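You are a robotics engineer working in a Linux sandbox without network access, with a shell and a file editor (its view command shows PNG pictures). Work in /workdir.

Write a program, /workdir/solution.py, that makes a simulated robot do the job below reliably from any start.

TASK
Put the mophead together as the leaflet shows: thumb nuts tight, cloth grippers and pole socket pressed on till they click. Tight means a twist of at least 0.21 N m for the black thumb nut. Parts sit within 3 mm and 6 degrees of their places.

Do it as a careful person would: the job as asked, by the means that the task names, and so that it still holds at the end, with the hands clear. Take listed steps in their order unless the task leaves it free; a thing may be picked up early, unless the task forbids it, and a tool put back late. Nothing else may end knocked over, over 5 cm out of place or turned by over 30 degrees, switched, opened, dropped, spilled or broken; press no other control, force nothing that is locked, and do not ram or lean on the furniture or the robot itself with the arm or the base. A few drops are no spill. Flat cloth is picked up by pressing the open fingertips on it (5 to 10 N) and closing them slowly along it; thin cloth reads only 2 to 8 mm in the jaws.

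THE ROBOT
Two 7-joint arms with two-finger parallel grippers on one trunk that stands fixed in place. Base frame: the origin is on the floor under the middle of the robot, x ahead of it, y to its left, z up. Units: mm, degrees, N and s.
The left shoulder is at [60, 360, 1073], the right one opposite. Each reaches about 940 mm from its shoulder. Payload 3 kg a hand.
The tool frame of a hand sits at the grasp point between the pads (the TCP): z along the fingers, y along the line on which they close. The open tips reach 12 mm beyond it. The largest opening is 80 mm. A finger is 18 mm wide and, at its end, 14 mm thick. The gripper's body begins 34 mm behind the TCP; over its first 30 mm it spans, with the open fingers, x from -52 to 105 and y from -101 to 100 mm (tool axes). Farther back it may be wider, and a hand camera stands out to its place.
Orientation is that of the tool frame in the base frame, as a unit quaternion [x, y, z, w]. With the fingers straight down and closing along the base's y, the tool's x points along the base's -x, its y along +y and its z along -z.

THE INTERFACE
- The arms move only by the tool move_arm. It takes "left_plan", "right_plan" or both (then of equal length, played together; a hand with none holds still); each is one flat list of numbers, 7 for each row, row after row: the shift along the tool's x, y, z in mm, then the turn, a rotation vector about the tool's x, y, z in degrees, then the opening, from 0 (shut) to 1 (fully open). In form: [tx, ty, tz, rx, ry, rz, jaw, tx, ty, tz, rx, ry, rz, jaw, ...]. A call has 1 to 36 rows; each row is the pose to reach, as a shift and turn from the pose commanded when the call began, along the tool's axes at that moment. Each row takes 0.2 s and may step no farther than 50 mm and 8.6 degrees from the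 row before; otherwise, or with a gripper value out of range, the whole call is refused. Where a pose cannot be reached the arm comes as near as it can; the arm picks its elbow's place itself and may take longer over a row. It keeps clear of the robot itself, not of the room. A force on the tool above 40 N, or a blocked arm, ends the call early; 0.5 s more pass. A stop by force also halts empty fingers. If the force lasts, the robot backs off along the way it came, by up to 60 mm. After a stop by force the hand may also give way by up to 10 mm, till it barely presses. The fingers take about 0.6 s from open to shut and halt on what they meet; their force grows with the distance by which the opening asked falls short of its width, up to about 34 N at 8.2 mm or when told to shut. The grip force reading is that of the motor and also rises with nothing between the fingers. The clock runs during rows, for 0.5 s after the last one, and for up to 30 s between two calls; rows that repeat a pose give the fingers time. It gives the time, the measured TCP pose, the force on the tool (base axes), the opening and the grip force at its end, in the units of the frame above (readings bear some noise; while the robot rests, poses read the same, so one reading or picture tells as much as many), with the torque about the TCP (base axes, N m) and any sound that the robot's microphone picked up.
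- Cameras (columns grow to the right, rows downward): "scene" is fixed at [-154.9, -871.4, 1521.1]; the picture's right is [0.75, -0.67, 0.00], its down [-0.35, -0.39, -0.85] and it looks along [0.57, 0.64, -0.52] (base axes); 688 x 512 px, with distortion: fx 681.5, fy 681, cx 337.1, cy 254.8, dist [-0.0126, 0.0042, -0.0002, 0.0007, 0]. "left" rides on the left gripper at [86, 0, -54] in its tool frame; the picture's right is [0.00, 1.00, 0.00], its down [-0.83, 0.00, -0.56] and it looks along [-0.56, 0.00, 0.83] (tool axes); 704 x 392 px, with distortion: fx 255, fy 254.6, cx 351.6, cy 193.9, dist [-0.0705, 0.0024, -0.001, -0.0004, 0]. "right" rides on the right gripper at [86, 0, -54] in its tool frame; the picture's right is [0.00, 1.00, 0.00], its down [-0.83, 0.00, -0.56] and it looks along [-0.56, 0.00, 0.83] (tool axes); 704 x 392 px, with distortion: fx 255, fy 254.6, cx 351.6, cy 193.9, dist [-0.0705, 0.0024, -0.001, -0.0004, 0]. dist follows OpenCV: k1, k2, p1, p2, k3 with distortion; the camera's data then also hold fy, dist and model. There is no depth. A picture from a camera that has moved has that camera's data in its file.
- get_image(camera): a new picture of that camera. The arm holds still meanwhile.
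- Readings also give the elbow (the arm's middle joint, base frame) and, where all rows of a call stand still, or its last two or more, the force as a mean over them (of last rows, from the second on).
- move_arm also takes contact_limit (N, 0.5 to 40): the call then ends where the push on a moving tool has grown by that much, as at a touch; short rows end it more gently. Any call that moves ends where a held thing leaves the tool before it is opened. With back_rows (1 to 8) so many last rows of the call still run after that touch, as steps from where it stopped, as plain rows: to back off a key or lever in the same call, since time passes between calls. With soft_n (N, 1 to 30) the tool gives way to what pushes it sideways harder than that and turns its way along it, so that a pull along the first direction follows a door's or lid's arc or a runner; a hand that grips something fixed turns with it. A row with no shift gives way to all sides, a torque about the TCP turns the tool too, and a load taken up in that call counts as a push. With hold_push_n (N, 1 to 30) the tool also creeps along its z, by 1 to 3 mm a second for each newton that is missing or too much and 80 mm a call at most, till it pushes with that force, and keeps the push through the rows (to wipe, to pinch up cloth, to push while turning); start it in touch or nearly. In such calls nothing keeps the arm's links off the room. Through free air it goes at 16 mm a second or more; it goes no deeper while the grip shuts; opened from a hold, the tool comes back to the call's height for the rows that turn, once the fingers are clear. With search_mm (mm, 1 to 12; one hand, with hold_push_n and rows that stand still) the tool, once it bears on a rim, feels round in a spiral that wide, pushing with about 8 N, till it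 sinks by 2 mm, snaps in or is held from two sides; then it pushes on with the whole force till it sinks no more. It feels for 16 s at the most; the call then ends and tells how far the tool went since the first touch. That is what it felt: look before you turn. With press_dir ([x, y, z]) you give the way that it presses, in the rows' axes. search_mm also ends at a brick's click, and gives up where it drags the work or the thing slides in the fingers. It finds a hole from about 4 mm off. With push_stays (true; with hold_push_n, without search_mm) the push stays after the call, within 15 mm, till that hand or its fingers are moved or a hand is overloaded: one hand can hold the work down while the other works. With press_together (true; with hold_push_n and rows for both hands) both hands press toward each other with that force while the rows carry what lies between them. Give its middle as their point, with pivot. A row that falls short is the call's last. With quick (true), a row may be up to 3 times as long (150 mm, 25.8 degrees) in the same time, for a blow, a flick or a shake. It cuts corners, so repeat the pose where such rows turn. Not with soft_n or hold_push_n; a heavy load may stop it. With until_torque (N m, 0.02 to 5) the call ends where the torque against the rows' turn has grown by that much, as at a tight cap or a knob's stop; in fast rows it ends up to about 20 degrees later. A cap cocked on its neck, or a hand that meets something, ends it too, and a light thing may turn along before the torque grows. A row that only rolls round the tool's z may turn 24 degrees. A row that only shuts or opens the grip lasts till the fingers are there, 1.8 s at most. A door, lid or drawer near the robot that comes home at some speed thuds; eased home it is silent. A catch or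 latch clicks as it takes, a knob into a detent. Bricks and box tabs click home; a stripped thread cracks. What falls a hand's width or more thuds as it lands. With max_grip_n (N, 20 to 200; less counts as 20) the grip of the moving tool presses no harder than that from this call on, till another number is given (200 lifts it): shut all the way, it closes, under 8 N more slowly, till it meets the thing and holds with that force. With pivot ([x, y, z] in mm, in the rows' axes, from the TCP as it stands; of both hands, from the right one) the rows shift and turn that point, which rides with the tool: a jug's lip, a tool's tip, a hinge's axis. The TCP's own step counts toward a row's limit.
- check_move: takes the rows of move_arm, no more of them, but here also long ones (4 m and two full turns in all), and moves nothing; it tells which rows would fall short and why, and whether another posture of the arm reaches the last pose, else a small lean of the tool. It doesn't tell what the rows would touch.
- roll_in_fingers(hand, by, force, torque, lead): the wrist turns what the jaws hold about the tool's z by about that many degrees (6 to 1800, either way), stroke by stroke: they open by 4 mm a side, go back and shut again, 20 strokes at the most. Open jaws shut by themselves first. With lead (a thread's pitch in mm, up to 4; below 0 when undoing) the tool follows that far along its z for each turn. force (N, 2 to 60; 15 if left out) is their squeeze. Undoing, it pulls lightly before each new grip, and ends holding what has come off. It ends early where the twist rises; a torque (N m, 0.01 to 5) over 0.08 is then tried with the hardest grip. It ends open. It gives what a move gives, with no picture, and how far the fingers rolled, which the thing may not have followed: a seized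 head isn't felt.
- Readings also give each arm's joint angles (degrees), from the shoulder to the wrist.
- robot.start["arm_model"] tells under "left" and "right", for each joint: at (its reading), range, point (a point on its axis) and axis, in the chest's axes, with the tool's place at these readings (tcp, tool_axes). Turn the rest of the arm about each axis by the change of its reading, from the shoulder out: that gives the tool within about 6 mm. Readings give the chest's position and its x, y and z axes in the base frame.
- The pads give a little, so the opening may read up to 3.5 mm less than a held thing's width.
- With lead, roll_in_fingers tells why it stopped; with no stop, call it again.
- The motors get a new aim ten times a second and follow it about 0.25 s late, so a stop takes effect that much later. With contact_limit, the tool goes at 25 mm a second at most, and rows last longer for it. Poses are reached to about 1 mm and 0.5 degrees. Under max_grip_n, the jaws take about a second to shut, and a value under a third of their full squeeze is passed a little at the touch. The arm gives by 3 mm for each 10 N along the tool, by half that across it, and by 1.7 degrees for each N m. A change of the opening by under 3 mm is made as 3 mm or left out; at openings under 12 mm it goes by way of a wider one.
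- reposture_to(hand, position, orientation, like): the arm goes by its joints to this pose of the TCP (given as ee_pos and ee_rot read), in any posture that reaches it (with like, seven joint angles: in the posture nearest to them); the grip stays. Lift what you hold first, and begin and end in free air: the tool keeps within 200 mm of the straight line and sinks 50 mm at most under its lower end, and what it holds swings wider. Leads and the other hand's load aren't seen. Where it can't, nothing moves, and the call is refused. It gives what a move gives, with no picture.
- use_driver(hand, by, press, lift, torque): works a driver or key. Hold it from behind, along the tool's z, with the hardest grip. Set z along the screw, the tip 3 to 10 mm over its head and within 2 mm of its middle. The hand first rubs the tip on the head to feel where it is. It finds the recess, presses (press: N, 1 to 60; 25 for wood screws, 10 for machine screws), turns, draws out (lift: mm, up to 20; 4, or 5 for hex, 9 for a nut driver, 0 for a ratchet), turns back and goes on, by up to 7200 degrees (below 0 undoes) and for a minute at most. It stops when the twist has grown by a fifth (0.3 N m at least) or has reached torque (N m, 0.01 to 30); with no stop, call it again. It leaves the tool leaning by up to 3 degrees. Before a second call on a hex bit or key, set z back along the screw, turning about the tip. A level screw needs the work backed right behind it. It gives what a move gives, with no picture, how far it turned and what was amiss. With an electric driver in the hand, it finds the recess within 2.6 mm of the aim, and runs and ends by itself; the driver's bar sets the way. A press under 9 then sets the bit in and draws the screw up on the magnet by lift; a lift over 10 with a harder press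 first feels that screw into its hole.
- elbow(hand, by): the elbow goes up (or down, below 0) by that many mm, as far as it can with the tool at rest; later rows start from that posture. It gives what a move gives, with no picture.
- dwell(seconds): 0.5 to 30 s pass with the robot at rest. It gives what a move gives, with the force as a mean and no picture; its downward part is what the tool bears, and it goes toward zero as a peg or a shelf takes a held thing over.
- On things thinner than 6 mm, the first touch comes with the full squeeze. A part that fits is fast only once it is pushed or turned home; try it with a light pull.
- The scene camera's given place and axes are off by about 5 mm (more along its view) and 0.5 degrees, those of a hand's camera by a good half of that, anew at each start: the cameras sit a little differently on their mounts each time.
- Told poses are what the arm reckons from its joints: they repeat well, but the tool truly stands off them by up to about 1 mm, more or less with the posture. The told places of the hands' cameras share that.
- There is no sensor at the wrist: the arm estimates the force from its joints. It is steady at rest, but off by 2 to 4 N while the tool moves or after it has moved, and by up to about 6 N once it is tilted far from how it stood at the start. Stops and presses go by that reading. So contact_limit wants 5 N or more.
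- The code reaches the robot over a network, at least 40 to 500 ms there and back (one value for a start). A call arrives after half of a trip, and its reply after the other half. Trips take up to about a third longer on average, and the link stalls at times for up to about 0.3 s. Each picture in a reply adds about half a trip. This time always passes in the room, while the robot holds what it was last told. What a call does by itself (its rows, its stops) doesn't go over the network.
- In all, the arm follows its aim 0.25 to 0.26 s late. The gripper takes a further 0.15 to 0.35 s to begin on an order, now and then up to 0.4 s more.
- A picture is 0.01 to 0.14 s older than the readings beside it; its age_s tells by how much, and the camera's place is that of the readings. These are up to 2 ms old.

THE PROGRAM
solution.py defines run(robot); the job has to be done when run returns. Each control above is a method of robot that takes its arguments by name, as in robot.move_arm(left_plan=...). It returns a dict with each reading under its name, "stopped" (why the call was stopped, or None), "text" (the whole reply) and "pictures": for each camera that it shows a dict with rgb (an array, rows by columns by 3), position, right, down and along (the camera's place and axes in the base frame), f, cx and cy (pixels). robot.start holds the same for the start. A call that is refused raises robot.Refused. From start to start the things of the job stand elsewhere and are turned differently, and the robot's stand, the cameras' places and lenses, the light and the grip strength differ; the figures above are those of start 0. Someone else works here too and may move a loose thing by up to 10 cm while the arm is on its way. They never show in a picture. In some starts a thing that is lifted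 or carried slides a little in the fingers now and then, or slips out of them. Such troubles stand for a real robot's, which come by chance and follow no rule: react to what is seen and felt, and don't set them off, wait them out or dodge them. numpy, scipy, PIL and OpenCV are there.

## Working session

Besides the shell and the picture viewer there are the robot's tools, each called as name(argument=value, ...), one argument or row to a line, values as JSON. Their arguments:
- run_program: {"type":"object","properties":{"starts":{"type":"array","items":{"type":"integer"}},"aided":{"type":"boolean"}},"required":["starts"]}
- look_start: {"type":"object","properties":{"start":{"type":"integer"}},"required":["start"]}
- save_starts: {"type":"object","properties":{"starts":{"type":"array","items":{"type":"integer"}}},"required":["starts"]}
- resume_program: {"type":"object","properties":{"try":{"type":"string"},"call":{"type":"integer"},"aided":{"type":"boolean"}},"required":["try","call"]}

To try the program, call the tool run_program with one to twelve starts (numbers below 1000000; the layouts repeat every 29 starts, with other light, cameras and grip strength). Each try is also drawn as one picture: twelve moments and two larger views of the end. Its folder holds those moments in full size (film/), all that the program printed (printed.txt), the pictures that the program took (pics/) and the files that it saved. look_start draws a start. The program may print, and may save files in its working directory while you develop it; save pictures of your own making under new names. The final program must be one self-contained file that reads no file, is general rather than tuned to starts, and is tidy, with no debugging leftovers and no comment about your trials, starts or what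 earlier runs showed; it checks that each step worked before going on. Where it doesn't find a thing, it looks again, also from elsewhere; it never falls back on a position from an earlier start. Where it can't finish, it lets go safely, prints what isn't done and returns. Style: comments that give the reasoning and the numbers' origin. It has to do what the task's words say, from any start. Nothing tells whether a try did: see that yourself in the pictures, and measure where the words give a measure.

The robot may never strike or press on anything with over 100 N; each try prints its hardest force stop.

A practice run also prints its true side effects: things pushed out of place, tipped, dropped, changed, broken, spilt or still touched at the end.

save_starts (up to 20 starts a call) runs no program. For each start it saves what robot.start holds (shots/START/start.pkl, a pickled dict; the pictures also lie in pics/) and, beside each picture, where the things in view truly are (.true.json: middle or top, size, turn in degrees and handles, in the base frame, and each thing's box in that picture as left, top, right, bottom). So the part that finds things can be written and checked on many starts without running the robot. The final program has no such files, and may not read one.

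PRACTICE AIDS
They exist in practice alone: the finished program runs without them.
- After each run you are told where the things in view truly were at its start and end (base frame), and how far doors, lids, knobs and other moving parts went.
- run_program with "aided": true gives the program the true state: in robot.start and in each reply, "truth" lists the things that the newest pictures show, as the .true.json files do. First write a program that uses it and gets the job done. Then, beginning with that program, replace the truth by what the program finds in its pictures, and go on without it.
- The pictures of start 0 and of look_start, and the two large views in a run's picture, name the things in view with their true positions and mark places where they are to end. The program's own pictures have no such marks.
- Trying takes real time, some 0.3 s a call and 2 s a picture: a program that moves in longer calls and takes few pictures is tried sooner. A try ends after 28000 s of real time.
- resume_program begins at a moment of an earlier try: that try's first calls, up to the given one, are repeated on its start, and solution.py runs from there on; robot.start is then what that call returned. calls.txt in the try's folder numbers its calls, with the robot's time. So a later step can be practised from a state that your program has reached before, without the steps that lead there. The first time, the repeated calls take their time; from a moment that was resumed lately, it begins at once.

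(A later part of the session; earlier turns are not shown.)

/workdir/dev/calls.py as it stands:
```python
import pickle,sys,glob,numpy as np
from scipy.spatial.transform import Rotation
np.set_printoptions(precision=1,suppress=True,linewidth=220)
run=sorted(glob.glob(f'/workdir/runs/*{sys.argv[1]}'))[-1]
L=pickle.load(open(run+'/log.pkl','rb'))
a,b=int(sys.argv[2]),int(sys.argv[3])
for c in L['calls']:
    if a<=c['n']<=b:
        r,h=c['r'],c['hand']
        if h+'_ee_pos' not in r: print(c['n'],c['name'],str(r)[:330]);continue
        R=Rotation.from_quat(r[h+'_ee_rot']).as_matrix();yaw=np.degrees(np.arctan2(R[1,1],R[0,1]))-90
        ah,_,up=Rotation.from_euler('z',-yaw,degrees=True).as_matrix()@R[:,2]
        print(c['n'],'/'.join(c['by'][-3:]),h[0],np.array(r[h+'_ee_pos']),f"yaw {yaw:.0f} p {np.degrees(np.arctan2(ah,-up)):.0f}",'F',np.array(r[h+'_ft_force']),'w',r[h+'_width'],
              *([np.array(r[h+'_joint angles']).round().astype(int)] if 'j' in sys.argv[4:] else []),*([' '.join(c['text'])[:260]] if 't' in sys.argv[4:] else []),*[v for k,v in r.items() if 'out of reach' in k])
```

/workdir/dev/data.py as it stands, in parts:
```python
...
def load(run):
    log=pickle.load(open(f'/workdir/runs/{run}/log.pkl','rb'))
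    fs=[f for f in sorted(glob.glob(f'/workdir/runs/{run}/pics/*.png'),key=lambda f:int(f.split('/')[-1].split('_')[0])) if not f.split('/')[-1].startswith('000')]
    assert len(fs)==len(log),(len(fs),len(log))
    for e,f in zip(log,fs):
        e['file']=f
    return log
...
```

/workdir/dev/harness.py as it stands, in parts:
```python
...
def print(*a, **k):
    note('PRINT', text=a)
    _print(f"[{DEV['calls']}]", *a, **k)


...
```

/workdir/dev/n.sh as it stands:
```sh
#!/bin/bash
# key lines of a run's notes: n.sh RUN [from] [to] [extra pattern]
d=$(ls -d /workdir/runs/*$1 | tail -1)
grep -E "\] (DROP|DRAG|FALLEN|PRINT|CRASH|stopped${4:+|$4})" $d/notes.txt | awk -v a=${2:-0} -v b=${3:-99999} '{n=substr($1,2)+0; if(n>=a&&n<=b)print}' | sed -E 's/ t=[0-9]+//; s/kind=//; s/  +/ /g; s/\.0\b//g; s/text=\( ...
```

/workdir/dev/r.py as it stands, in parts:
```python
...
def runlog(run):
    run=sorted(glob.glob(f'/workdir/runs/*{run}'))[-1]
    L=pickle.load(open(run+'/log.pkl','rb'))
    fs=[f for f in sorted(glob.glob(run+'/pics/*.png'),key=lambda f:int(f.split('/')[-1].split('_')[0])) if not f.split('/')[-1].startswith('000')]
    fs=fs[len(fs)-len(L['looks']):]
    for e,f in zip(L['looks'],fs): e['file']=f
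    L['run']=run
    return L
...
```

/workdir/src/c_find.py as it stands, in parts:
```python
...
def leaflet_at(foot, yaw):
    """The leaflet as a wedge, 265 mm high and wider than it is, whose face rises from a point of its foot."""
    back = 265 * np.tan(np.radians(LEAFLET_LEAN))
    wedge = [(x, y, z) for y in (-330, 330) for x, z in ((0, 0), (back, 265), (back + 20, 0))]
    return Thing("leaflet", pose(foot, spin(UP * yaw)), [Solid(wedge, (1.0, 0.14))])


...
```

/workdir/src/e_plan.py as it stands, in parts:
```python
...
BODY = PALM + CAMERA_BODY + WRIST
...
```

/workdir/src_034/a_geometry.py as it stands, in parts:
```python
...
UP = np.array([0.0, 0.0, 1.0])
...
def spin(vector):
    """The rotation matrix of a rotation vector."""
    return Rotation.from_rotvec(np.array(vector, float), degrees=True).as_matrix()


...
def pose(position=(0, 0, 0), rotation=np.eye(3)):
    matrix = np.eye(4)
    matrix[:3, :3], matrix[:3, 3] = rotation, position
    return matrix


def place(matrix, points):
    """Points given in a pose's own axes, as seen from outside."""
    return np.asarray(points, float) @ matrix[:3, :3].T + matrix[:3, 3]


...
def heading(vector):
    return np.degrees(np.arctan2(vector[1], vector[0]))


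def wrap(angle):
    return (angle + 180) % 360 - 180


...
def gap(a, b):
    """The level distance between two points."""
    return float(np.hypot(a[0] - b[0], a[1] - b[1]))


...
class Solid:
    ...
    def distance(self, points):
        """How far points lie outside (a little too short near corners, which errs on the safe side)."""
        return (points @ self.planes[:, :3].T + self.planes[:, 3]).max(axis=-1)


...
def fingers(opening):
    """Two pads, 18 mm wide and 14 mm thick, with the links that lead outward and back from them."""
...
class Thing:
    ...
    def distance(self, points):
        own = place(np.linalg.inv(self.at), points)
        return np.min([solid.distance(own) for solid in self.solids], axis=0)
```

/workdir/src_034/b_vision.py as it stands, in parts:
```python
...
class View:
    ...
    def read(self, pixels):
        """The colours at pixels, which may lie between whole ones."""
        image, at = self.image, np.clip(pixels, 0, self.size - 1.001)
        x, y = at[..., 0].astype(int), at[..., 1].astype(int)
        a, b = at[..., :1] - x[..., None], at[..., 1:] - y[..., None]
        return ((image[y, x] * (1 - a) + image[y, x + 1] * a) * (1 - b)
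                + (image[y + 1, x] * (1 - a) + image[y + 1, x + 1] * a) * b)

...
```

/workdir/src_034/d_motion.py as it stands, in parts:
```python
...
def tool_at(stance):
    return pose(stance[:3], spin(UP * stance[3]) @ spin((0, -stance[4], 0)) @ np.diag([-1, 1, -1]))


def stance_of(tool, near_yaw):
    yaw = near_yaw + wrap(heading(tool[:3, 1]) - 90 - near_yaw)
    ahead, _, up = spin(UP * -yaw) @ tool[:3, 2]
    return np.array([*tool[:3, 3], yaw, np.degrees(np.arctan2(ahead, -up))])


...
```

run_program(
  starts=[2008,2012,2016,2005,2010,2019],
  aided=true,
)

```text
start 2008: the program ran to its end; ended at 2516 s after 1138 calls; force stops 0; side effects: none; picture: runs/035_start2008/film.png
truly, at the start (base frame, mm): mop frame middle [630.0, -4.0, 764.0], turned -88.0 degrees; swivel post middle [494.0, 118.0, 768.0], turned -97.0 degrees; keeper plate middle [481.0, -40.0, 756.0], turned -119.0 degrees; yellow marker ring middle [598.0, -208.0, 746.0], turned 96.0 degrees; pole socket middle [738.0, -187.0, 754.0], turned -21.0 degrees; black thumb nut middle [439.0, 118.0, 746.0], turned 101.0 degrees; black thumb nut middle [468.0, -173.0, 746.0], turned -112.0 degrees; cloth gripper middle [738.0, -47.0, 748.0], turned -1.0 degrees; cloth gripper middle [734.0, 163.0, 748.0], turned 60.0 degrees; cloth gripper middle [504.0, 308.0, 748.0], turned 55.0 degrees; cloth gripper middle [735.0, 30.0, 748.0], turned -168.0 degrees; wooden rest middle [481.0, -40.0, 746.0], turned -119.0 degrees; new filter middle [700.0, 340.0, 770.0], turned -90.0 degrees; vacuum motor unit middle [780.0, 450.0, 808.0], turned -90.0 degrees; scrap tray middle [810.0, 305.0, 755.0], turned -90.0 degrees; mophead leaflet middle [896.0, 3.0, 873.0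], turned -88.0 degrees
truly, at the end (base frame, mm): mop frame middle [633.0, 0.0, 764.0], turned -89.0 degrees; swivel post middle [634.0, 1.0, 783.0], turned -89.0 degrees; keeper plate middle [633.0, 0.0, 773.0], turned 91.0 degrees; yellow marker ring middle [634.0, 0.0, 783.0], turned 52.0 degrees; pole socket middle [634.0, 1.0, 825.0], turned -41.0 degrees; black thumb nut middle [634.0, -48.0, 783.0], turned 67.0 degrees; black thumb nut middle [632.0, 48.0, 783.0], turned -162.0 degrees; cloth gripper middle [662.0, -102.0, 756.0], turned 121.0 degrees; cloth gripper middle [657.0, 103.0, 756.0], turned -76.0 degrees; cloth gripper middle [605.0, 102.0, 756.0], turned 54.0 degrees; cloth gripper middle [610.0, -104.0, 756.0], turned -121.0 degrees; dosing cup middle [705.0, 645.0, 768.0], turned -90.0 degrees; new filter middle [700.0, 340.0, 770.0], turned -90.0 degrees
[100] Looking again: the cloth gripper slipped out of the left hand.
[155] Looking again: the cloth gripper slipped out of the left hand.
[209] Looking again: the post slipped out of the left hand.
[247] Looking again: the post slipped out of the left hand.
[305] Looking again: the plate slipped out of the right hand.
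[423] Looking again: the plate slipped out of the left hand.
[548] Looking again: the nut slipped out of the right hand.
[773] Looking again: the nut slipped out of the right hand.
[961] Looking again: the ring slipped out of the right hand.
[1043] Looking again: the socket slipped out of the right hand.
[1091] Looking again: the socket slipped out of the right hand.
[1138] The mophead is put together.
END calls 1138 time 2515.4 cpu 330 looks 219

start 2012: the program ran to its end; ended at 2913 s after 1397 calls; force stops 0; side effects: none; picture: runs/035_start2012/film.png
truly, at the start (base frame, mm): mop frame middle [514.0, -97.0, 764.0], turned -98.0 degrees; swivel post middle [505.0, 88.0, 768.0], turned 77.0 degrees; keeper plate middle [399.0, -91.0, 756.0], turned -89.0 degrees; yellow marker ring middle [614.0, -284.0, 746.0], turned 25.0 degrees; pole socket middle [647.0, -76.0, 754.0], turned 85.0 degrees; black thumb nut middle [647.0, 33.0, 746.0], turned -171.0 degrees; black thumb nut middle [330.0, -142.0, 746.0], turned 155.0 degrees; cloth gripper middle [339.0, -88.0, 748.0], turned 120.0 degrees; cloth gripper middle [338.0, 5.0, 748.0], turned 154.0 degrees; cloth gripper middle [372.0, 73.0, 748.0], turned 77.0 degrees; cloth gripper middle [411.0, -292.0, 748.0], turned 149.0 degrees; new filter middle [600.0, 240.0, 770.0], turned -90.0 degrees; scrap tray middle [710.0, 205.0, 755.0], turned -90.0 degrees; mophead leaflet middle [794.0, -116.0, 873.0], turned -93.0 degrees; crevice nozzle middle [830.0, 170.0, 762.0], turned -90.0 degrees; vacuum motor unit middle [680.0, 350.0, 808.0], turned -90.0 degrees
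truly, at the end (base frame, mm): mop frame middle [512.0, -100.0, 764.0], turned -97.0 degrees; swivel post middle [512.0, -100.0, 783.0], turned 83.0 degrees; keeper plate middle [512.0, -100.0, 773.0], turned -97.0 degrees; yellow marker ring middle [512.0, -100.0, 783.0], turned 109.0 degrees; black thumb nut middle [506.0, -148.0, 783.0], turned -108.0 degrees; black thumb nut middle [518.0, -52.0, 783.0], turned 87.0 degrees; cloth gripper middle [498.0, 5.0, 756.0], turned 151.0 degrees; cloth gripper middle [474.0, -199.0, 756.0], turned 88.0 degrees; cloth gripper middle [550.0, -1.0, 756.0], turned 10.0 degrees; cloth gripper middle [525.0, -206.0, 756.0], turned 172.0 degrees; dosing cup middle [605.0, 545.0, 768.0], turned -90.0 degrees; vacuum motor unit middle [680.0, 350.0, 808.0], turned -90.0 degrees; new filter middle [600.0, 240.0, 770.0], turned -90.0 degrees; clogged filter middle [750.0, 440.0, 770.0], turned -90.0 degrees
[92] Looking again: the cloth gripper slipped out of the left hand.
[152] Looking again: the cloth gripper slipped out of the left hand.
[196] Looking again: the cloth gripper is not where it was seen.
[259] Looking again: the post slipped out of the right hand.
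[325] Looking again: the post slipped out of the left hand.
[425] Looking again: the plate slipped out of the right hand.
[503] Looking again: the plate slipped out of the right hand.
[602] Looking again: the nut slipped out of the right hand.
[809] Looking again: the nut slipped out of the right hand.
[1004] Looking again: the ring slipped out of the right hand.
[1090] Looking again: the socket slipped out of the left hand.
[1135] Looking again: the socket slipped out of the left hand.
[1206] Looking again: no loose socket is to be seen.
[1241] Looking again: no hand can get at the socket.
[1289] Looking again: no loose socket is to be seen.
[1331] Looking again: no loose socket is to be seen.
[1365] Looking again: the socket is not where it was seen.
[1395] Looking again: the socket is not where it was seen.
[1397] Not done: socket
END calls 1397 time 2913.2 cpu 625 looks 285

start 2016: the program ran to its end; ended at 5969 s after 2319 calls; force stops 0; side effects: none; picture: runs/035_start2016/film.png
truly, at the start (base frame, mm): mop frame middle [490.0, -45.0, 764.0], turned -90.0 degrees; swivel post middle [323.0, 66.0, 768.0], turned -75.0 degrees; keeper plate middle [363.0, -129.0, 756.0], turned -79.0 degrees; yellow marker ring middle [590.0, 67.0, 746.0], turned 86.0 degrees; pole socket middle [397.0, 5.0, 754.0], turned 70.0 degrees; black thumb nut middle [581.0, 153.0, 746.0], turned 155.0 degrees; black thumb nut middle [584.0, -53.0, 746.0], turned 140.0 degrees; cloth gripper middle [503.0, 215.0, 748.0], turned -155.0 degrees; cloth gripper middle [386.0, 116.0, 748.0], turned -37.0 degrees; cloth gripper middle [405.0, -253.0, 748.0], turned -32.0 degrees; cloth gripper middle [588.0, -174.0, 748.0], turned 131.0 degrees; new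 filter middle [550.0, 290.0, 770.0], turned -90.0 degrees; vacuum motor unit middle [630.0, 400.0, 808.0], turned -90.0 degrees; scrap tray middle [660.0, 255.0, 755.0], turned -90.0 degrees; mophead leaflet middle [739.0, -56.0, 873.0], turned -87.0 degrees; crevice nozzle middle [780.0, 220.0, 762.0], turned -90.0 degrees
truly, at the end (base frame, mm): mop frame middle [488.0, -43.0, 764.0], turned -90.0 degrees; swivel post middle [488.0, -42.0, 783.0], turned -90.0 degrees; keeper plate middle [487.0, -42.0, 773.0], turned -90.0 degrees; yellow marker ring middle [488.0, -41.0, 783.0], turned -10.0 degrees; pole socket middle [207.0, 60.0, 60.0], turned -78.0 degrees; black thumb nut middle [487.0, -91.0, 783.0], turned 20.0 degrees; black thumb nut middle [488.0, 5.0, 783.0], turned 59.0 degrees; cloth gripper middle [462.0, 60.0, 756.0], turned -120.0 degrees; cloth gripper middle [514.0, 60.0, 756.0], turned -34.0 degrees; cloth gripper middle [461.0, -146.0, 756.0], turned -51.0 degrees; cloth gripper middle [513.0, -146.0, 756.0], turned -165.0 degrees; dosing cup middle [555.0, 595.0, 768.0], turned -90.0 degrees; vacuum motor unit middle [630.0, 400.0, 808.0], turned -90.0 degrees; new filter middle [550.0, 290.0, 770.0], turned -90.0 degrees; clogged filter middle [700.0, 490.0, 770.0], turned -90.0 degrees; peg board middle [710.0, 605.0, 765.0], turned -90.0 degrees
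[97] Looking again: the cloth gripper slipped out of the right hand.
[168] Looking again: the cloth gripper slipped out of the left hand.
[314] Looking again: no loose cloth gripper is to be seen.
[392] Looking again: no loose cloth gripper is to be seen.
[476] Looking again: the post slipped out of the right hand.
[585] Looking again: the post slipped out of the right hand.
[682] Looking again: the post slipped out of the right hand.
[780] Looking again: the plate slipped out of the right hand.
[876] Looking again: the plate slipped out of the left hand.
[1042] Looking again: the plate slipped out of the left hand.
[1239] Looking again: the nut slipped out of the right hand.
[1451] Looking again: the nut slipped out of the left hand.
[1639] Looking again: the ring slipped out of the left hand.
[1847] Looking again: no loose ring is to be seen.
[1971] Looking again: the socket is not where it was seen.
[2042] Looking again: no loose socket is to be seen.
[2099] Looking again: no loose socket is to be seen.
[2142] Looking again: no loose socket is to be seen.
[2200] Looking again: no loose socket is to be seen.
[2249] Looking again: no loose socket is to be seen.
[2283] Looking again: no loose socket is to be seen.
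[2317] Looking again: the socket is not where it was seen.
[2319] Not done: socket
END calls 2319 time 5969.2 cpu 2245 looks 517

start 2005: the program ran to its end; ended at 3211 s after 1338 calls; force stops 0; side effects: none; picture: runs/035_start2005/film.png
truly, at the start (base frame, mm): mop frame middle [558.0, 35.0, 764.0], turned 97.0 degrees; keeper plate middle [400.0, 38.0, 756.0], turned -88.0 degrees; yellow marker ring middle [409.0, -97.0, 746.0], turned 11.0 degrees; pole socket middle [573.0, -158.0, 754.0], turned -79.0 degrees; black thumb nut middle [430.0, 256.0, 746.0], turned 126.0 degrees; black thumb nut middle [337.0, -91.0, 746.0], turned -9.0 degrees; cloth gripper middle [430.0, 356.0, 748.0], turned 26.0 degrees; cloth gripper middle [629.0, 230.0, 748.0], turned -143.0 degrees; cloth gripper middle [529.0, 214.0, 748.0], turned 120.0 degrees; cloth gripper middle [328.0, -1.0, 748.0], turned -124.0 degrees; new filter middle [600.0, 390.0, 770.0], turned -90.0 degrees; scrap tray middle [710.0, 355.0, 755.0], turned -90.0 degrees; vacuum motor unit middle [680.0, 500.0, 808.0], turned -90.0 degrees; wooden rest middle [400.0, 38.0, 746.0], turned -88.0 degrees; mophead leaflet middle [778.0, 30.0, 873.0], turned -90.0 degrees; crevice nozzle middle [830.0, 320.0, 762.0], turned -90.0 degrees
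truly, at the end (base frame, mm): mop frame middle [558.0, 36.0, 764.0], turned 97.0 degrees; keeper plate middle [557.0, 36.0, 773.0], turned -83.0 degrees; yellow marker ring middle [558.0, 36.0, 783.0], turned -140.0 degrees; pole socket middle [558.0, 35.0, 825.0], turned 41.0 degrees; black thumb nut middle [563.0, -11.0, 783.0], turned 145.0 degrees; black thumb nut middle [552.0, 84.0, 783.0], turned 65.0 degrees; cloth gripper middle [520.0, 136.0, 756.0], turned -80.0 degrees; cloth gripper middle [571.0, 142.0, 756.0], turned 119.0 degrees; cloth gripper middle [596.0, -63.0, 756.0], turned 143.0 degrees; cloth gripper middle [544.0, -69.0, 756.0], turned -74.0 degrees; new filter middle [600.0, 390.0, 770.0], turned -90.0 degrees; vacuum motor unit middle [680.0, 500.0, 808.0], turned -90.0 degrees; dosing cup middle [605.0, 695.0, 768.0], turned -90.0 degrees; clogged filter middle [750.0, 590.0, 770.0], turned -90.0 degrees
[36] Looking again: the jaws closed to 0.0 mm where the cloth gripper was.
[134] Looking again: the cloth gripper slipped out of the left hand.
[191] Looking again: the cloth gripper slipped out of the left hand.
[251] Looking again: the post slipped out of the right hand.
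[279] Looking again: the post slipped out of the left hand.
[399] Looking again: the plate slipped out of the left hand.
[476] Looking again: the plate slipped out of the right hand.
[577] Looking again: the nut slipped out of the right hand.
[840] Looking again: no loose nut is to be seen.
[894] Looking again: the nut slipped out of the left hand.
[1076] Looking again: the ring slipped out of the left hand.
[1157] Looking again: there is no free spot for the socket.
[1208] Looking again: the socket slipped out of the left hand.
[1252] Looking again: the socket slipped out of the left hand.
[1338] The mophead is put together.
END calls 1338 time 3210.7 cpu 633 looks 260

start 2010: the program ran to its end; ended at 3809 s after 1714 calls; force stops 1, the hardest at 85 N; side effects: mh socket on the floor; picture: runs/035_start2010/film.png
truly, at the start (base frame, mm): mop frame middle [458.0, -22.0, 764.0], turned -90.0 degrees; swivel post middle [450.0, 206.0, 768.0], turned 179.0 degrees; keeper plate middle [369.0, -123.0, 756.0], turned -89.0 degrees; yellow marker ring middle [310.0, -14.0, 746.0], turned 115.0 degrees; pole socket middle [292.0, -174.0, 754.0], turned 125.0 degrees; black thumb nut middle [575.0, -182.0, 746.0], turned 137.0 degrees; black thumb nut middle [292.0, -254.0, 746.0], turned 32.0 degrees; cloth gripper middle [297.0, 186.0, 748.0], turned -169.0 degrees; cloth gripper middle [568.0, 21.0, 748.0], turned -104.0 degrees; cloth gripper middle [306.0, 64.0, 748.0], turned -162.0 degrees; cloth gripper middle [497.0, -272.0, 748.0], turned 59.0 degrees; mophead leaflet middle [739.0, -44.0, 873.0], turned -88.0 degrees; wooden rest middle [369.0, -123.0, 746.0], turned -89.0 degrees; new filter middle [550.0, 290.0, 770.0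], turned -90.0 degrees; scrap tray middle [660.0, 255.0, 755.0], turned -90.0 degrees; crevice nozzle middle [780.0, 220.0, 762.0], turned -90.0 degrees
truly, at the end (base frame, mm): mop frame middle [458.0, -12.0, 764.0], turned -89.0 degrees; swivel post middle [458.0, -13.0, 783.0], turned -89.0 degrees; keeper plate middle [458.0, -13.0, 773.0], turned -89.0 degrees; yellow marker ring middle [458.0, -13.0, 783.0], turned -20.0 degrees; pole socket middle [179.0, -231.0, 14.0], turned -109.0 degrees; black thumb nut middle [458.0, -60.0, 783.0], turned -167.0 degrees; black thumb nut middle [457.0, 36.0, 783.0], turned 165.0 degrees; cloth gripper middle [430.0, 90.0, 756.0], turned 147.0 degrees; cloth gripper middle [482.0, 91.0, 756.0], turned -178.0 degrees; cloth gripper middle [433.0, -116.0, 756.0], turned 139.0 degrees; cloth gripper middle [485.0, -115.0, 756.0], turned 75.0 degrees; dosing cup middle [555.0, 595.0, 768.0], turned -90.0 degrees; vacuum motor unit middle [630.0, 400.0, 808.0], turned -90.0 degrees; new filter middle [550.0, 290.0, 770.0], turned -90.0 degrees; clogged filter middle [700.0, 490.0, 770.0], turned -90.0 degrees; peg board middle [710.0, 605.0, 765.0], turned -90.0 degrees
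[103] Looking again: the cloth gripper slipped out of the left hand.
[165] Looking again: the cloth gripper slipped out of the right hand.
[228] Looking again: the post slipped out of the left hand.
[284] Looking again: the post slipped out of the left hand.
[364] Looking again: the plate slipped out of the right hand.
[439] Looking again: the plate slipped out of the left hand.
[507] Looking again: the left hand was stopped on its way: stopped in row 17 (left hand): the force on the tool passed its limit at 85 N (the readings are from after the stop); the commanded pose is now the measured one.
[606] Looking again: the jaws closed to 0.0 mm where the plate was.
[662] Looking again: the plate slipped out of the right hand.
[781] Looking again: the nut slipped out of the right hand.
[1017] Looking again: the nut slipped out of the left hand.
[1115] Looking again: the nut does not go into its place.
[1362] Looking again: the ring slipped out of the left hand.
[1451] Looking again: no loose socket is to be seen.
[1509] Looking again: no loose socket is to be seen.
[1532] Looking again: the socket is not where it was seen.
[1552] Looking again: the socket is not where it was seen.
[1602] Looking again: no hand can get at the socket.
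[1638] Looking again: no loose socket is to be seen.
[1676] Looking again: no loose socket is to be seen.
[1712] Looking again: no hand can get at the socket.
[1714] Not done: socket
END calls 1714 time 3808.8 cpu 1101 looks 363

start 2019: the program ran to its end; ended at 3322 s after 1518 calls; force stops 0; side effects: none; picture: runs/035_start2019/film.png
truly, at the start (base frame, mm): mop frame middle [540.0, 5.0, 764.0], turned -90.0 degrees; swivel post middle [618.0, 222.0, 768.0], turned 51.0 degrees; keeper plate middle [413.0, 81.0, 756.0], turned -127.0 degrees; yellow marker ring middle [346.0, -135.0, 746.0], turned -161.0 degrees; pole socket middle [643.0, -76.0, 754.0], turned 117.0 degrees; black thumb nut middle [348.0, -47.0, 746.0], turned -104.0 degrees; black thumb nut middle [554.0, 200.0, 746.0], turned 112.0 degrees; cloth gripper middle [633.0, 110.0, 748.0], turned -24.0 degrees; cloth gripper middle [471.0, 284.0, 748.0], turned 99.0 degrees; cloth gripper middle [450.0, 207.0, 748.0], turned 54.0 degrees; cloth gripper middle [416.0, -91.0, 748.0], turned 150.0 degrees; new filter middle [600.0, 340.0, 770.0], turned -90.0 degrees; vacuum motor unit middle [680.0, 450.0, 808.0], turned -90.0 degrees; scrap tray middle [710.0, 305.0, 755.0], turned -90.0 degrees; mophead leaflet middle [793.0, 3.0, 873.0], turned -92.0 degrees; mesh shroud middle [830.0, 415.0, 770.0], turned -90.0 degrees
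truly, at the end (base frame, mm): mop frame middle [545.0, 5.0, 764.0], turned -91.0 degrees; keeper plate middle [545.0, 4.0, 773.0], turned -91.0 degrees; yellow marker ring middle [545.0, 5.0, 783.0], turned 96.0 degrees; pole socket middle [545.0, 4.0, 825.0], turned -142.0 degrees; black thumb nut middle [544.0, -43.0, 783.0], turned -57.0 degrees; black thumb nut middle [546.0, 53.0, 783.0], turned 111.0 degrees; cloth gripper middle [521.0, 109.0, 756.0], turned -26.0 degrees; cloth gripper middle [573.0, 108.0, 756.0], turned 106.0 degrees; cloth gripper middle [516.0, -97.0, 756.0], turned -23.0 degrees; cloth gripper middle [568.0, -98.0, 756.0], turned 93.0 degrees; vacuum motor unit middle [680.0, 450.0, 808.0], turned -90.0 degrees; new filter middle [600.0, 340.0, 770.0], turned -90.0 degrees; clogged filter middle [750.0, 540.0, 770.0], turned -90.0 degrees
[37] Looking again: the jaws closed to 0.0 mm where the cloth gripper was.
[132] Looking again: the cloth gripper slipped out of the left hand.
[195] Looking again: the cloth gripper slipped out of the left hand.
[259] Looking again: the cloth gripper is not where it was seen.
[316] Looking again: the post slipped out of the left hand.
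[458] Looking again: no loose post is to be seen.
[557] Looking again: the post slipped out of the left hand.
[600] Looking again: the post is not where it was seen.
[738] Looking again: the plate slipped out of the left hand.
[813] Looking again: the plate slipped out of the left hand.
[940] Looking again: the nut slipped out of the right hand.
[1128] Looking again: the nut slipped out of the left hand.
[1310] Looking again: the ring slipped out of the right hand.
[1416] Looking again: the socket slipped out of the left hand.
[1444] Looking again: the socket slipped out of the left hand.
[1518] The mophead is put together.
END calls 1518 time 3322.2 cpu 948 looks 307
```

```bash
cd /workdir; dev/n.sh 035_start2010 435 665 "PLAN|locate" | cut -c1-200; python dev/calls.py 035_start2010 496 510 j | cut -c1-170
```

```text
[439] stopped why=stopped in row 3 (left hand): the held thing left the tool; the commanded pose is now the measured one by=['mount', 'fetch', 'take', 'go']
[439] PRINT the plate slipped out of the left hand.',)
[466] FALLEN plate looks=[106, 107, 108] spot=[298.4 -89.6 758.8] score=0.93 at=[300.2 -91.9 744. ] tilt=0.00 true=([301, -92, 744], 180)
[479] FALLEN socket looks=[109, 110, 111] spot=[664.5 -37.9 773. ] score=0.00 at=[681.8 -46.5 779.7] tilt=47.20 true=([179, -231, 14], 90)
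[479] FALLEN socket looks=[109, 110, 111] spot=[ 664.9 -117.3 777.1] score=0.00 at=[ 678.8 -117.1 754. ] tilt=90.00 true=([179, -231, 14], 90)
[494] FALLEN socket looks=[112, 113, 114] spot=[ 674.3 -215.3 770.5] score=0.00 at=[ 674.1 -206.7 762. ] tilt=90.00 true=([179, -231, 14], 90)
[494] FALLEN socket looks=[112, 113, 114] spot=[ 675.8 -142.5 770. ] score=0.00 at=[ 675.8 -142.5 770. ] tilt=90.00 true=([179, -231, 14], 90)
[507] stopped why=stopped in row 17 (left hand): the force on the tool passed its limit at 85 N (the readings are from after the stop); the commanded pose is now the me by=['survey', 'search
[507] PRINT the left hand was stopped on its way: stopped in row 17 (left hand): the force on the tool passed its limit at 85 N (the readings are from after the stop); the commanded pose is 
[535] FALLEN plate looks=[123, 124, 125] spot=[301.4 -58.8 762.1] score=0.37 at=[303.4 -57.1 771.5] tilt=79.78 true=([301, -92, 744], 180)
[535] FALLEN plate looks=[123, 124, 125] spot=[261.3 25.3 781.2] score=0.00 at=[261.6 34.5 775.7] tilt=84.58 true=([301, -92, 744], 180)
[551] FALLEN plate looks=[126, 127, 128] spot=[ 298.5 -125.1 757.9] score=0.24 at=[ 299.6 -127.2 767.4] tilt=79.70 true=([301, -92, 744], 180)
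[551] FALLEN plate looks=[126, 127, 128] spot=[ 303.5 -265. 784.2] score=0.04 at=[ 312.1 -277.8 765.6] tilt=52.40 true=([301, -92, 744], 180)
[563] FALLEN plate looks=[129, 130, 131] spot=[301.6 -86.3 761.7] score=0.90 at=[300.4 -91.8 744. ] tilt=0.00 true=([301, -92, 744], 180)
[576] FALLEN socket looks=[132, 133, 134] spot=[675.6 -45.2 771.7] score=0.00 at=[679.1 -58.6 766.3] tilt=96.54 true=([179, -231, 14], 90)
[576] FALLEN socket looks=[132, 133, 134] spot=[ 679. -156. 770.2] score=0.00 at=[ 681.9 -157.7 762.4] tilt=82.16 true=([179, -231, 14], 90)
[589] FALLEN socket looks=[135, 136] spot=[ 699. -207.6 768.2] score=0.00 at=[ 699. -207.6 768.2] tilt=90.00 true=([179, -231, 14], 90)
[589] FALLEN socket looks=[135, 136] spot=[ 701.5 -151.2 768. ] score=0.00 at=[ 701.5 -151.2 768. ] tilt=90.00 true=([179, -231, 14], 90)
[595] FALLEN socket looks=[137] spot=[ 690.7 -212.1 769.3] score=0.00 at=[ 690.7 -212.1 769.3] tilt=90.00 true=([179, -231, 14], 90)
[595] FALLEN socket looks=[137] spot=[ 667.1 -247.8 793.8] score=0.49 at=[ 677.9 -233.2 802.5] tilt=31.24 true=([179, -231, 14], 90)
[599] FALLEN socket looks=[138] spot=[679.1 -39.8 768.3] score=0.00 at=[679.1 -39.8 768.3] tilt=90.00 true=([179, -231, 14], 90)
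[599] FALLEN socket looks=[138] spot=[717.1 -72.6 751.2] score=0.00 at=[717.1 -72.6 753.9] tilt=90.00 true=([179, -231, 14], 90)
[601] PLAN plate tilt=0.00 hand=right grasp=[300.4 -91.8 754.8 91.6 0. ] width=42 next=[457.9 -23.8 783.8 89.8 0. ] clearance=13.93
[603] locate plate look=139 share=0.96 n=282 at=[301.4 -91.8 744. ] moved=[ 1. -0.1 0. ] err=[0.4 0.2 0. ]
[606] PRINT the jaws closed to 0 mm where the plate was.',)
[639] FALLEN plate looks=[146, 147, 148] spot=[314. -21.1 759. ] score=0.83 at=[317.4 -16.7 744. ] tilt=0.00 true=None
[652] FALLEN socket looks=[149, 150, 151] spot=[675. -42.3 771.8] score=0.63 at=[680.2 -48.3 774.4] tilt=80.25 true=None
[654] PLAN plate tilt=0.00 hand=right grasp=[317.4 -16.7 754.8 92.8 0. ] width=42 next=[458.8 -23.1 783.8 89.8 0. ] clearance=20.30
[656] locate plate look=152 share=0.96 n=283 at=[317.5 -16.7 744. ] moved=[0.2 0. 0. ] err=None
[660] DROP plate at=[387. -19.8 856. 93.1 -0. ] rim=21.40
[662] PRINT the plate slipped out of the right hand.',)
496 search/travel/go r [ 666.6 -124.7  910. ] yaw -270 p 0 F [ 0.   2.4 -0.4] w 80.0 [ 36  29 -16 103  11  49 -76]
497 search/travel/go r [663.3 -91.2 902. ] yaw -0 p -0 F [-0.3  1.5 -1.2] w 80.0 [ 52  35 -32 100  23  51  10]
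498 search/travel/go r [663.  -91.3 821.4] yaw -0 p -0 F [0.2 2.2 0.6] w 80.0 [ 48  43 -27 100  27  44   8]
499 get_image {'stopped': None, 'taken': ''}
500 check_move {'stopped': None, 'every row is in reach': ''}
501 search/travel/go r [663.  -91.3 921.3] yaw -0 p -0 F [ 1.6  1.8 -1.5] w 80.0 [ 52  33 -33 100  22  53  10]
502 search/travel/go r [663.3 -91.7 921. ] yaw -210 p 0 F [-0.1  1.7  1.7] w 80.0 [  30   29   -6  101    4   51 -129]
503 search/travel/go r [663.2 -91.5 893.7] yaw -210 p 0 F [-0.1  1.5 -1.5] w 80.0 [  31   32   -8  101    6   48 -130]
504 get_image {'stopped': None, 'taken': ''}
505 park/travel/go r [ 399.8 -519.7 1040.6] yaw 0 p -0 F [ 1.2  2.7 -0.4] w 80.0 [  2 -31 -26 151 -15  59 -13]
506 check_move {'stopped': None, 'every row is in reach': ''}
507 search/travel/go l [657.7 -84.9 895.8] yaw -89 p -0 F [ 1.7 -0.4 -1.1] w 79.9 [ 40  47  -5  74   4  60 -54]
508 clear_hands/withdraw/go l [658.3 -82.9 946.8] yaw -89 p -0 F [ 0.2  1.6 -0.9] w 79.9 [ 40  43  -5  73   4  64 -54]
509 park/travel/go l [ 397.7  520.9 1040.4] yaw 0 p -0 F [1.4 0.4 0.1] w 79.9 [  7 -33 -31 151 -19  60 -10]
510 survey/travel/go l [438.9 220.8 967.3] yaw 0 p -34 F [-1.4 -0.3  0.3] w 79.9 [ 26   3 -11 129   9  81  12]
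```

```bash
cd /workdir; cat > dev/track.py <<'EOF'
import pickle,sys,glob
run=sorted(glob.glob(f'/workdir/runs/*{sys.argv[1]}'))[-1]
L=pickle.load(open(run+'/log.pkl','rb'));last=None
for i,e in enumerate(L['looks']):
    for t in e['truth']:
        if sys.argv[2] in t['name']:
            c=t['centre']
            if last is None or max(abs(a-b) for a,b in zip(c,last))>3: print('prev',last and prev,'-> call',e['call'],'look',i,e['by'][-1],c,t['yaw'],t.get('tilt'))
            last=c;prev=e['call']
EOF
for r in 2010 2016 2012; do echo $r; python dev/track.py 035_start$r socket; done
```

```text
2010
prev None -> call 2 look 0 survey [292.0, -174.0, 754.0] 125.0 90
prev 434 -> call 444 look 100 survey [179.0, -231.0, 14.0] -109.0 90
2016
prev None -> call 2 look 0 survey [397.0, 5.0, 754.0] 70.0 90
prev 467 -> call 480 look 124 survey [207.0, 60.0, 60.0] -78.0 90
2012
prev None -> call 2 look 0 survey [647.0, -76.0, 754.0] 85.0 90
prev 1046 -> call 1060 look 196 locate [590.0, 79.0, 754.0] -126.0 90
prev 1064 -> call 1076 look 198 locate [559.0, 111.0, 775.0] -72.0 0
prev 1082 -> call 1094 look 200 survey [538.0, 173.0, 754.0] 69.0 90
prev 1111 -> call 1125 look 208 locate [499.0, 170.0, 775.0] 57.0 0
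prev 1129 -> call 1139 look 210 survey [963.0, 1647.0, 757.0] -26.0 90
```

```bash
cd /workdir; cat > /tmp/w27.py <<'EOF'
exec(open('/workdir/dev/r.py').read())
L=runlog('035_start2010')
last=None
for i,e in enumerate(L['looks']):
    for k,at in e['things']:
        if k=='leaflet':
            s=(at[:3,3].round().tolist(),round(heading(at[:3,0])))
            if s!=last: print(i,e['call'],s,[ (t['centre'],t['yaw'],t['size']) for t in e['truth'] if 'leaflet' in t['name']])
            last=s
c=[c for c in L['calls'] if c['n']==507][0];print(c['text'],c['r']['stopped'],c['opts'])
EOF
python /tmp/w27.py | head -30; grep -n -A12 "^507 " runs/035_start2010/calls.txt | head -3; ls runs/035_start2010 runs/035_start2010/film
```

```text
6 15 ([631.0, -25.0, 740.0], 2) [([739.0, -44.0, 873.0], -88.0, [420.0, 193.0, 265.0])]
14 33 ([632.0, -22.0, 740.0], 2) [([739.0, -44.0, 873.0], -88.0, [420.0, 193.0, 265.0])]
34 121 ([631.0, -24.0, 740.0], 2) [([739.0, -44.0, 873.0], -88.0, [420.0, 193.0, 265.0])]
73 304 ([630.0, -23.0, 740.0], 2) []
88 384 ([631.0, -23.0, 740.0], 2) [([739.0, -44.0, 873.0], -88.0, [420.0, 193.0, 265.0])]
123 525 ([636.0, -24.0, 740.0], 3) [([745.0, -46.0, 873.0], -88.0, [420.0, 193.0, 265.0])]
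146 627 ([640.0, -23.0, 740.0], 2) []
184 799 ([650.0, -28.0, 740.0], 3) [([758.0, -48.0, 873.0], -87.0, [420.0, 193.0, 265.0])]
212 1036 ([653.0, -28.0, 740.0], 3) [([762.0, -47.0, 873.0], -87.0, [420.0, 193.0, 265.0])]
235 1140 ([657.0, -14.0, 740.0], 4) []
269 1382 ([662.0, -12.0, 740.0], 5) [([773.0, -47.0, 873.0], -86.0, [420.0, 193.0, 265.0])]
290 1470 ([668.0, -12.0, 740.0], 5) [([779.0, -48.0, 873.0], -85.0, [420.0, 193.0, 265.0])]
305 1526 ([677.0, -12.0, 740.0], 6) [([787.0, -47.0, 873.0], -85.0, [420.0, 193.0, 265.0])]
314 1550 ([680.0, -12.0, 740.0], 7) [([792.0, -49.0, 873.0], -84.0, [420.0, 193.0, 265.0])]
322 1570 ([679.0, -12.0, 740.0], 7) [([792.0, -49.0, 873.0], -84.0, [420.0, 193.0, 265.0])]
336 1620 ([688.0, -13.0, 740.0], 7) [([800.0, -49.0, 873.0], -84.0, [420.0, 193.0, 265.0])]
347 1655 ([688.0, -12.0, 740.0], 7) [([800.0, -49.0, 873.0], -84.0, [420.0, 193.0, 265.0])]
358 1695 ([694.0, -12.0, 740.0], 8) [([806.0, -48.0, 873.0], -83.0, [420.0, 193.0, 265.0])]
['stops so far: 1, the hardest at 85 N', 'stopped in row 17 (left hand): the force on the tool passed its limit at 85 N (the readings are from after the stop); the commanded pose is now the measured one'] stopped in row 17 (left hand): the force on the tool passed its limit at 85 N (the readings are from after the stop); the commanded pose is now the measured one {}
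507:507 1015.6 s move_arm
508-508 1016.8 s move_arm
509-509 1020.7 s move_arm
runs/035_start2010:
calls.txt
film
film.png
log.pkl
notes.txt
pics
printed.txt
solution.py

runs/035_start2010/film:
00_0s.png
01_89s.png
02_141s.png
03_324s.png
04_662s.png
05_955s.png
06_1305s.png
07_1618s.png
08_2228s.png
09_3058s.png
10_3400s.png
11_3809s.png
```

```bash
cd /workdir; cat > /tmp/w28.py <<'EOF'
exec(open('/workdir/dev/r.py').read())
import sys
L=runlog(sys.argv[1]);looks={e['call']:e for e in L['looks']}
true=None;prev={};est=None;ev=[]
names=['palm','bracket','cam','stalk','wrist','f','f','f','f']
for c in L['calls']:
    h,r=c['hand'],c['r']
    if c['n'] in looks:
        e=looks[c['n']]
        for k,at in e['things']:
            if k=='leaflet': est=leaflet_at(at[:3,3],heading(at[:3,0]))
        for t in e['truth']:
            if 'leaflet' in t['name']:
                moved=true and gap(true['centre'],t['centre'])
                if ev:
                    b=min(ev)
                    if b[0]<14 or moved: print(c['n'],'moved',moved and round(moved,1),'least',b)
                true=t;ev=[]
    if h+'_ee_pos' in r and c['name']=='move_arm':
        T=pose(r[h+'_ee_pos'],Rotation.from_quat(r[h+'_ee_rot']).as_matrix())
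        s=stance_of(T,prev[h][3] if h in prev else 0)
        if true and h in prev:
            y=true['yaw']+90;lf=leaflet_at(np.array([*true['centre'][:2],740])-spin(UP*y)[:,0]*107.5,y)
            best=(99,)
            for k,q in enumerate(np.linspace(prev[h],s,25)):
                for n,so in zip(names,BODY+fingers(80)):
                    p=place(tool_at(q),so.points);p=p[p[:,2]<1005]
                    if len(p): best=min(best,(round(float(lf.distance(p).min()),1),n,c['n'],k,int(wrap(q[3])),int(q[2]),c['by'][-3]))
            ev.append(best)
        prev[h]=s
EOF
python /tmp/w28.py 035_start2010 | head -70
```

```text
489 moved 1.4 least (13.7, 'palm', 488, 24, 90, 917, 'search')
499 moved 2.2 least (7.6, 'bracket', 498, 24, 0, 821, 'search')
504 moved 0.0 least (9.2, 'bracket', 501, 0, 0, 821, 'search')
513 moved 3.0 least (11.8, 'palm', 507, 24, -89, 895, 'search')
567 moved 4.1 least (5.7, 'bracket', 566, 24, 0, 822, 'search')
572 moved 0.0 least (8.9, 'bracket', 569, 0, 0, 822, 'search')
576 moved 0.0 least (5.3, 'palm', 575, 24, -119, 894, 'search')
581 moved 0.0 least (5.3, 'palm', 577, 0, -119, 894, 'park')
587 moved 0.0 least (11.3, 'bracket', 584, 0, 0, 842, 'search')
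712 moved 3.2 least (6.9, 'bracket', 711, 24, 0, 822, 'search')
717 moved 0.0 least (9.3, 'bracket', 713, 0, 0, 822, 'park')
721 moved 5.4 least (6.1, 'palm', 720, 24, -90, 895, 'search')
725 moved 1.0 least (10.3, 'palm', 722, 0, -90, 895, 'park')
821 moved 0.0 least (11.0, 'palm', 820, 24, -59, 919, 'search')
825 moved 2.0 least (5.8, 'f', 824, 24, 0, 822, 'search')
830 moved 0.0 least (7.4, 'f', 827, 0, 0, 822, 'search')
834 moved 0.0 least (4.7, 'palm', 833, 24, -120, 894, 'search')
838 moved 2.2 least (4.7, 'palm', 835, 0, -120, 894, 'park')
843 moved 0.0 least (10.7, 'f', 840, 0, 0, 842, 'search')
1059 moved 4.5 least (4.9, 'bracket', 1058, 24, 0, 821, 'search')
1064 moved 0.0 least (7.8, 'f', 1061, 0, 0, 821, 'search')
1068 moved 0.0 least (7.0, 'palm', 1067, 24, -120, 894, 'search')
1072 moved 0.0 least (7.0, 'palm', 1069, 0, -120, 894, 'park')
1077 moved 0.0 least (11.1, 'f', 1074, 0, 0, 842, 'search')
1176 moved 0.0 least (10.7, 'palm', 1175, 24, -59, 918, 'search')
1180 moved 3.2 least (5.0, 'f', 1179, 24, 0, 823, 'search')
1185 moved 3.2 least (6.4, 'palm', 1183, 12, 75, 902, 'search')
1189 moved 0.0 least (6.1, 'palm', 1188, 24, -119, 892, 'search')
1193 moved 0.0 least (6.1, 'palm', 1190, 0, -119, 892, 'park')
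1198 moved 1.0 least (11.1, 'palm', 1196, 12, 74, 922, 'search')
1401 moved 0.0 least (12.6, 'palm', 1400, 24, 89, 919, 'search')
1406 moved 0.0 least (12.6, 'palm', 1403, 0, 89, 919, 'search')
1411 moved 4.5 least (4.9, 'f', 1410, 24, 0, 823, 'search')
1416 moved 2.2 least (6.5, 'palm', 1414, 12, 74, 902, 'search')
1420 moved 0.0 least (8.0, 'palm', 1419, 24, -119, 894, 'search')
1424 moved 0.0 least (8.0, 'palm', 1421, 0, -119, 894, 'park')
1429 moved 0.0 least (12.4, 'palm', 1427, 12, 75, 922, 'search')
1483 moved 7.1 least (2.0, 'f', 1482, 24, 0, 820, 'search')
1488 moved 1.0 least (7.4, 'palm', 1486, 18, 112, 900, 'search')
1503 moved 0.0 least (11.9, 'f', 1502, 24, 0, 841, 'search')
1508 moved 0.0 least (11.0, 'palm', 1506, 18, 112, 921, 'search')
1529 moved 5.4 least (10.0, 'f', 1528, 24, 0, 888, 'search')
1552 moved 0.0 least (4.8, 'palm', 1551, 24, 25, 839, 'read_socket')
1558 moved 0.0 least (4.8, 'palm', 1553, 0, 25, 839, 'clear_hands')
1588 moved 5.1 least (2.1, 'f', 1587, 24, 0, 821, 'search')
1593 moved 3.2 least (6.0, 'f', 1590, 0, 0, 821, 'search')
1660 moved 0.0 least (11.7, 'cam', 1659, 24, 149, 893, 'search')
1665 moved 5.1 least (1.6, 'f', 1664, 24, 0, 842, 'search')
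1670 moved 1.0 least (7.4, 'f', 1667, 0, 0, 842, 'search')
1703 moved 0.0 least (12.9, 'palm', 1702, 6, 112, 917, 'search')
1709 moved 1.0 least (9.0, 'palm', 1708, 24, 30, 896, 'search')
1712 moved 3.2 least (10.1, 'f', 1711, 24, 0, 891, 'search')
```

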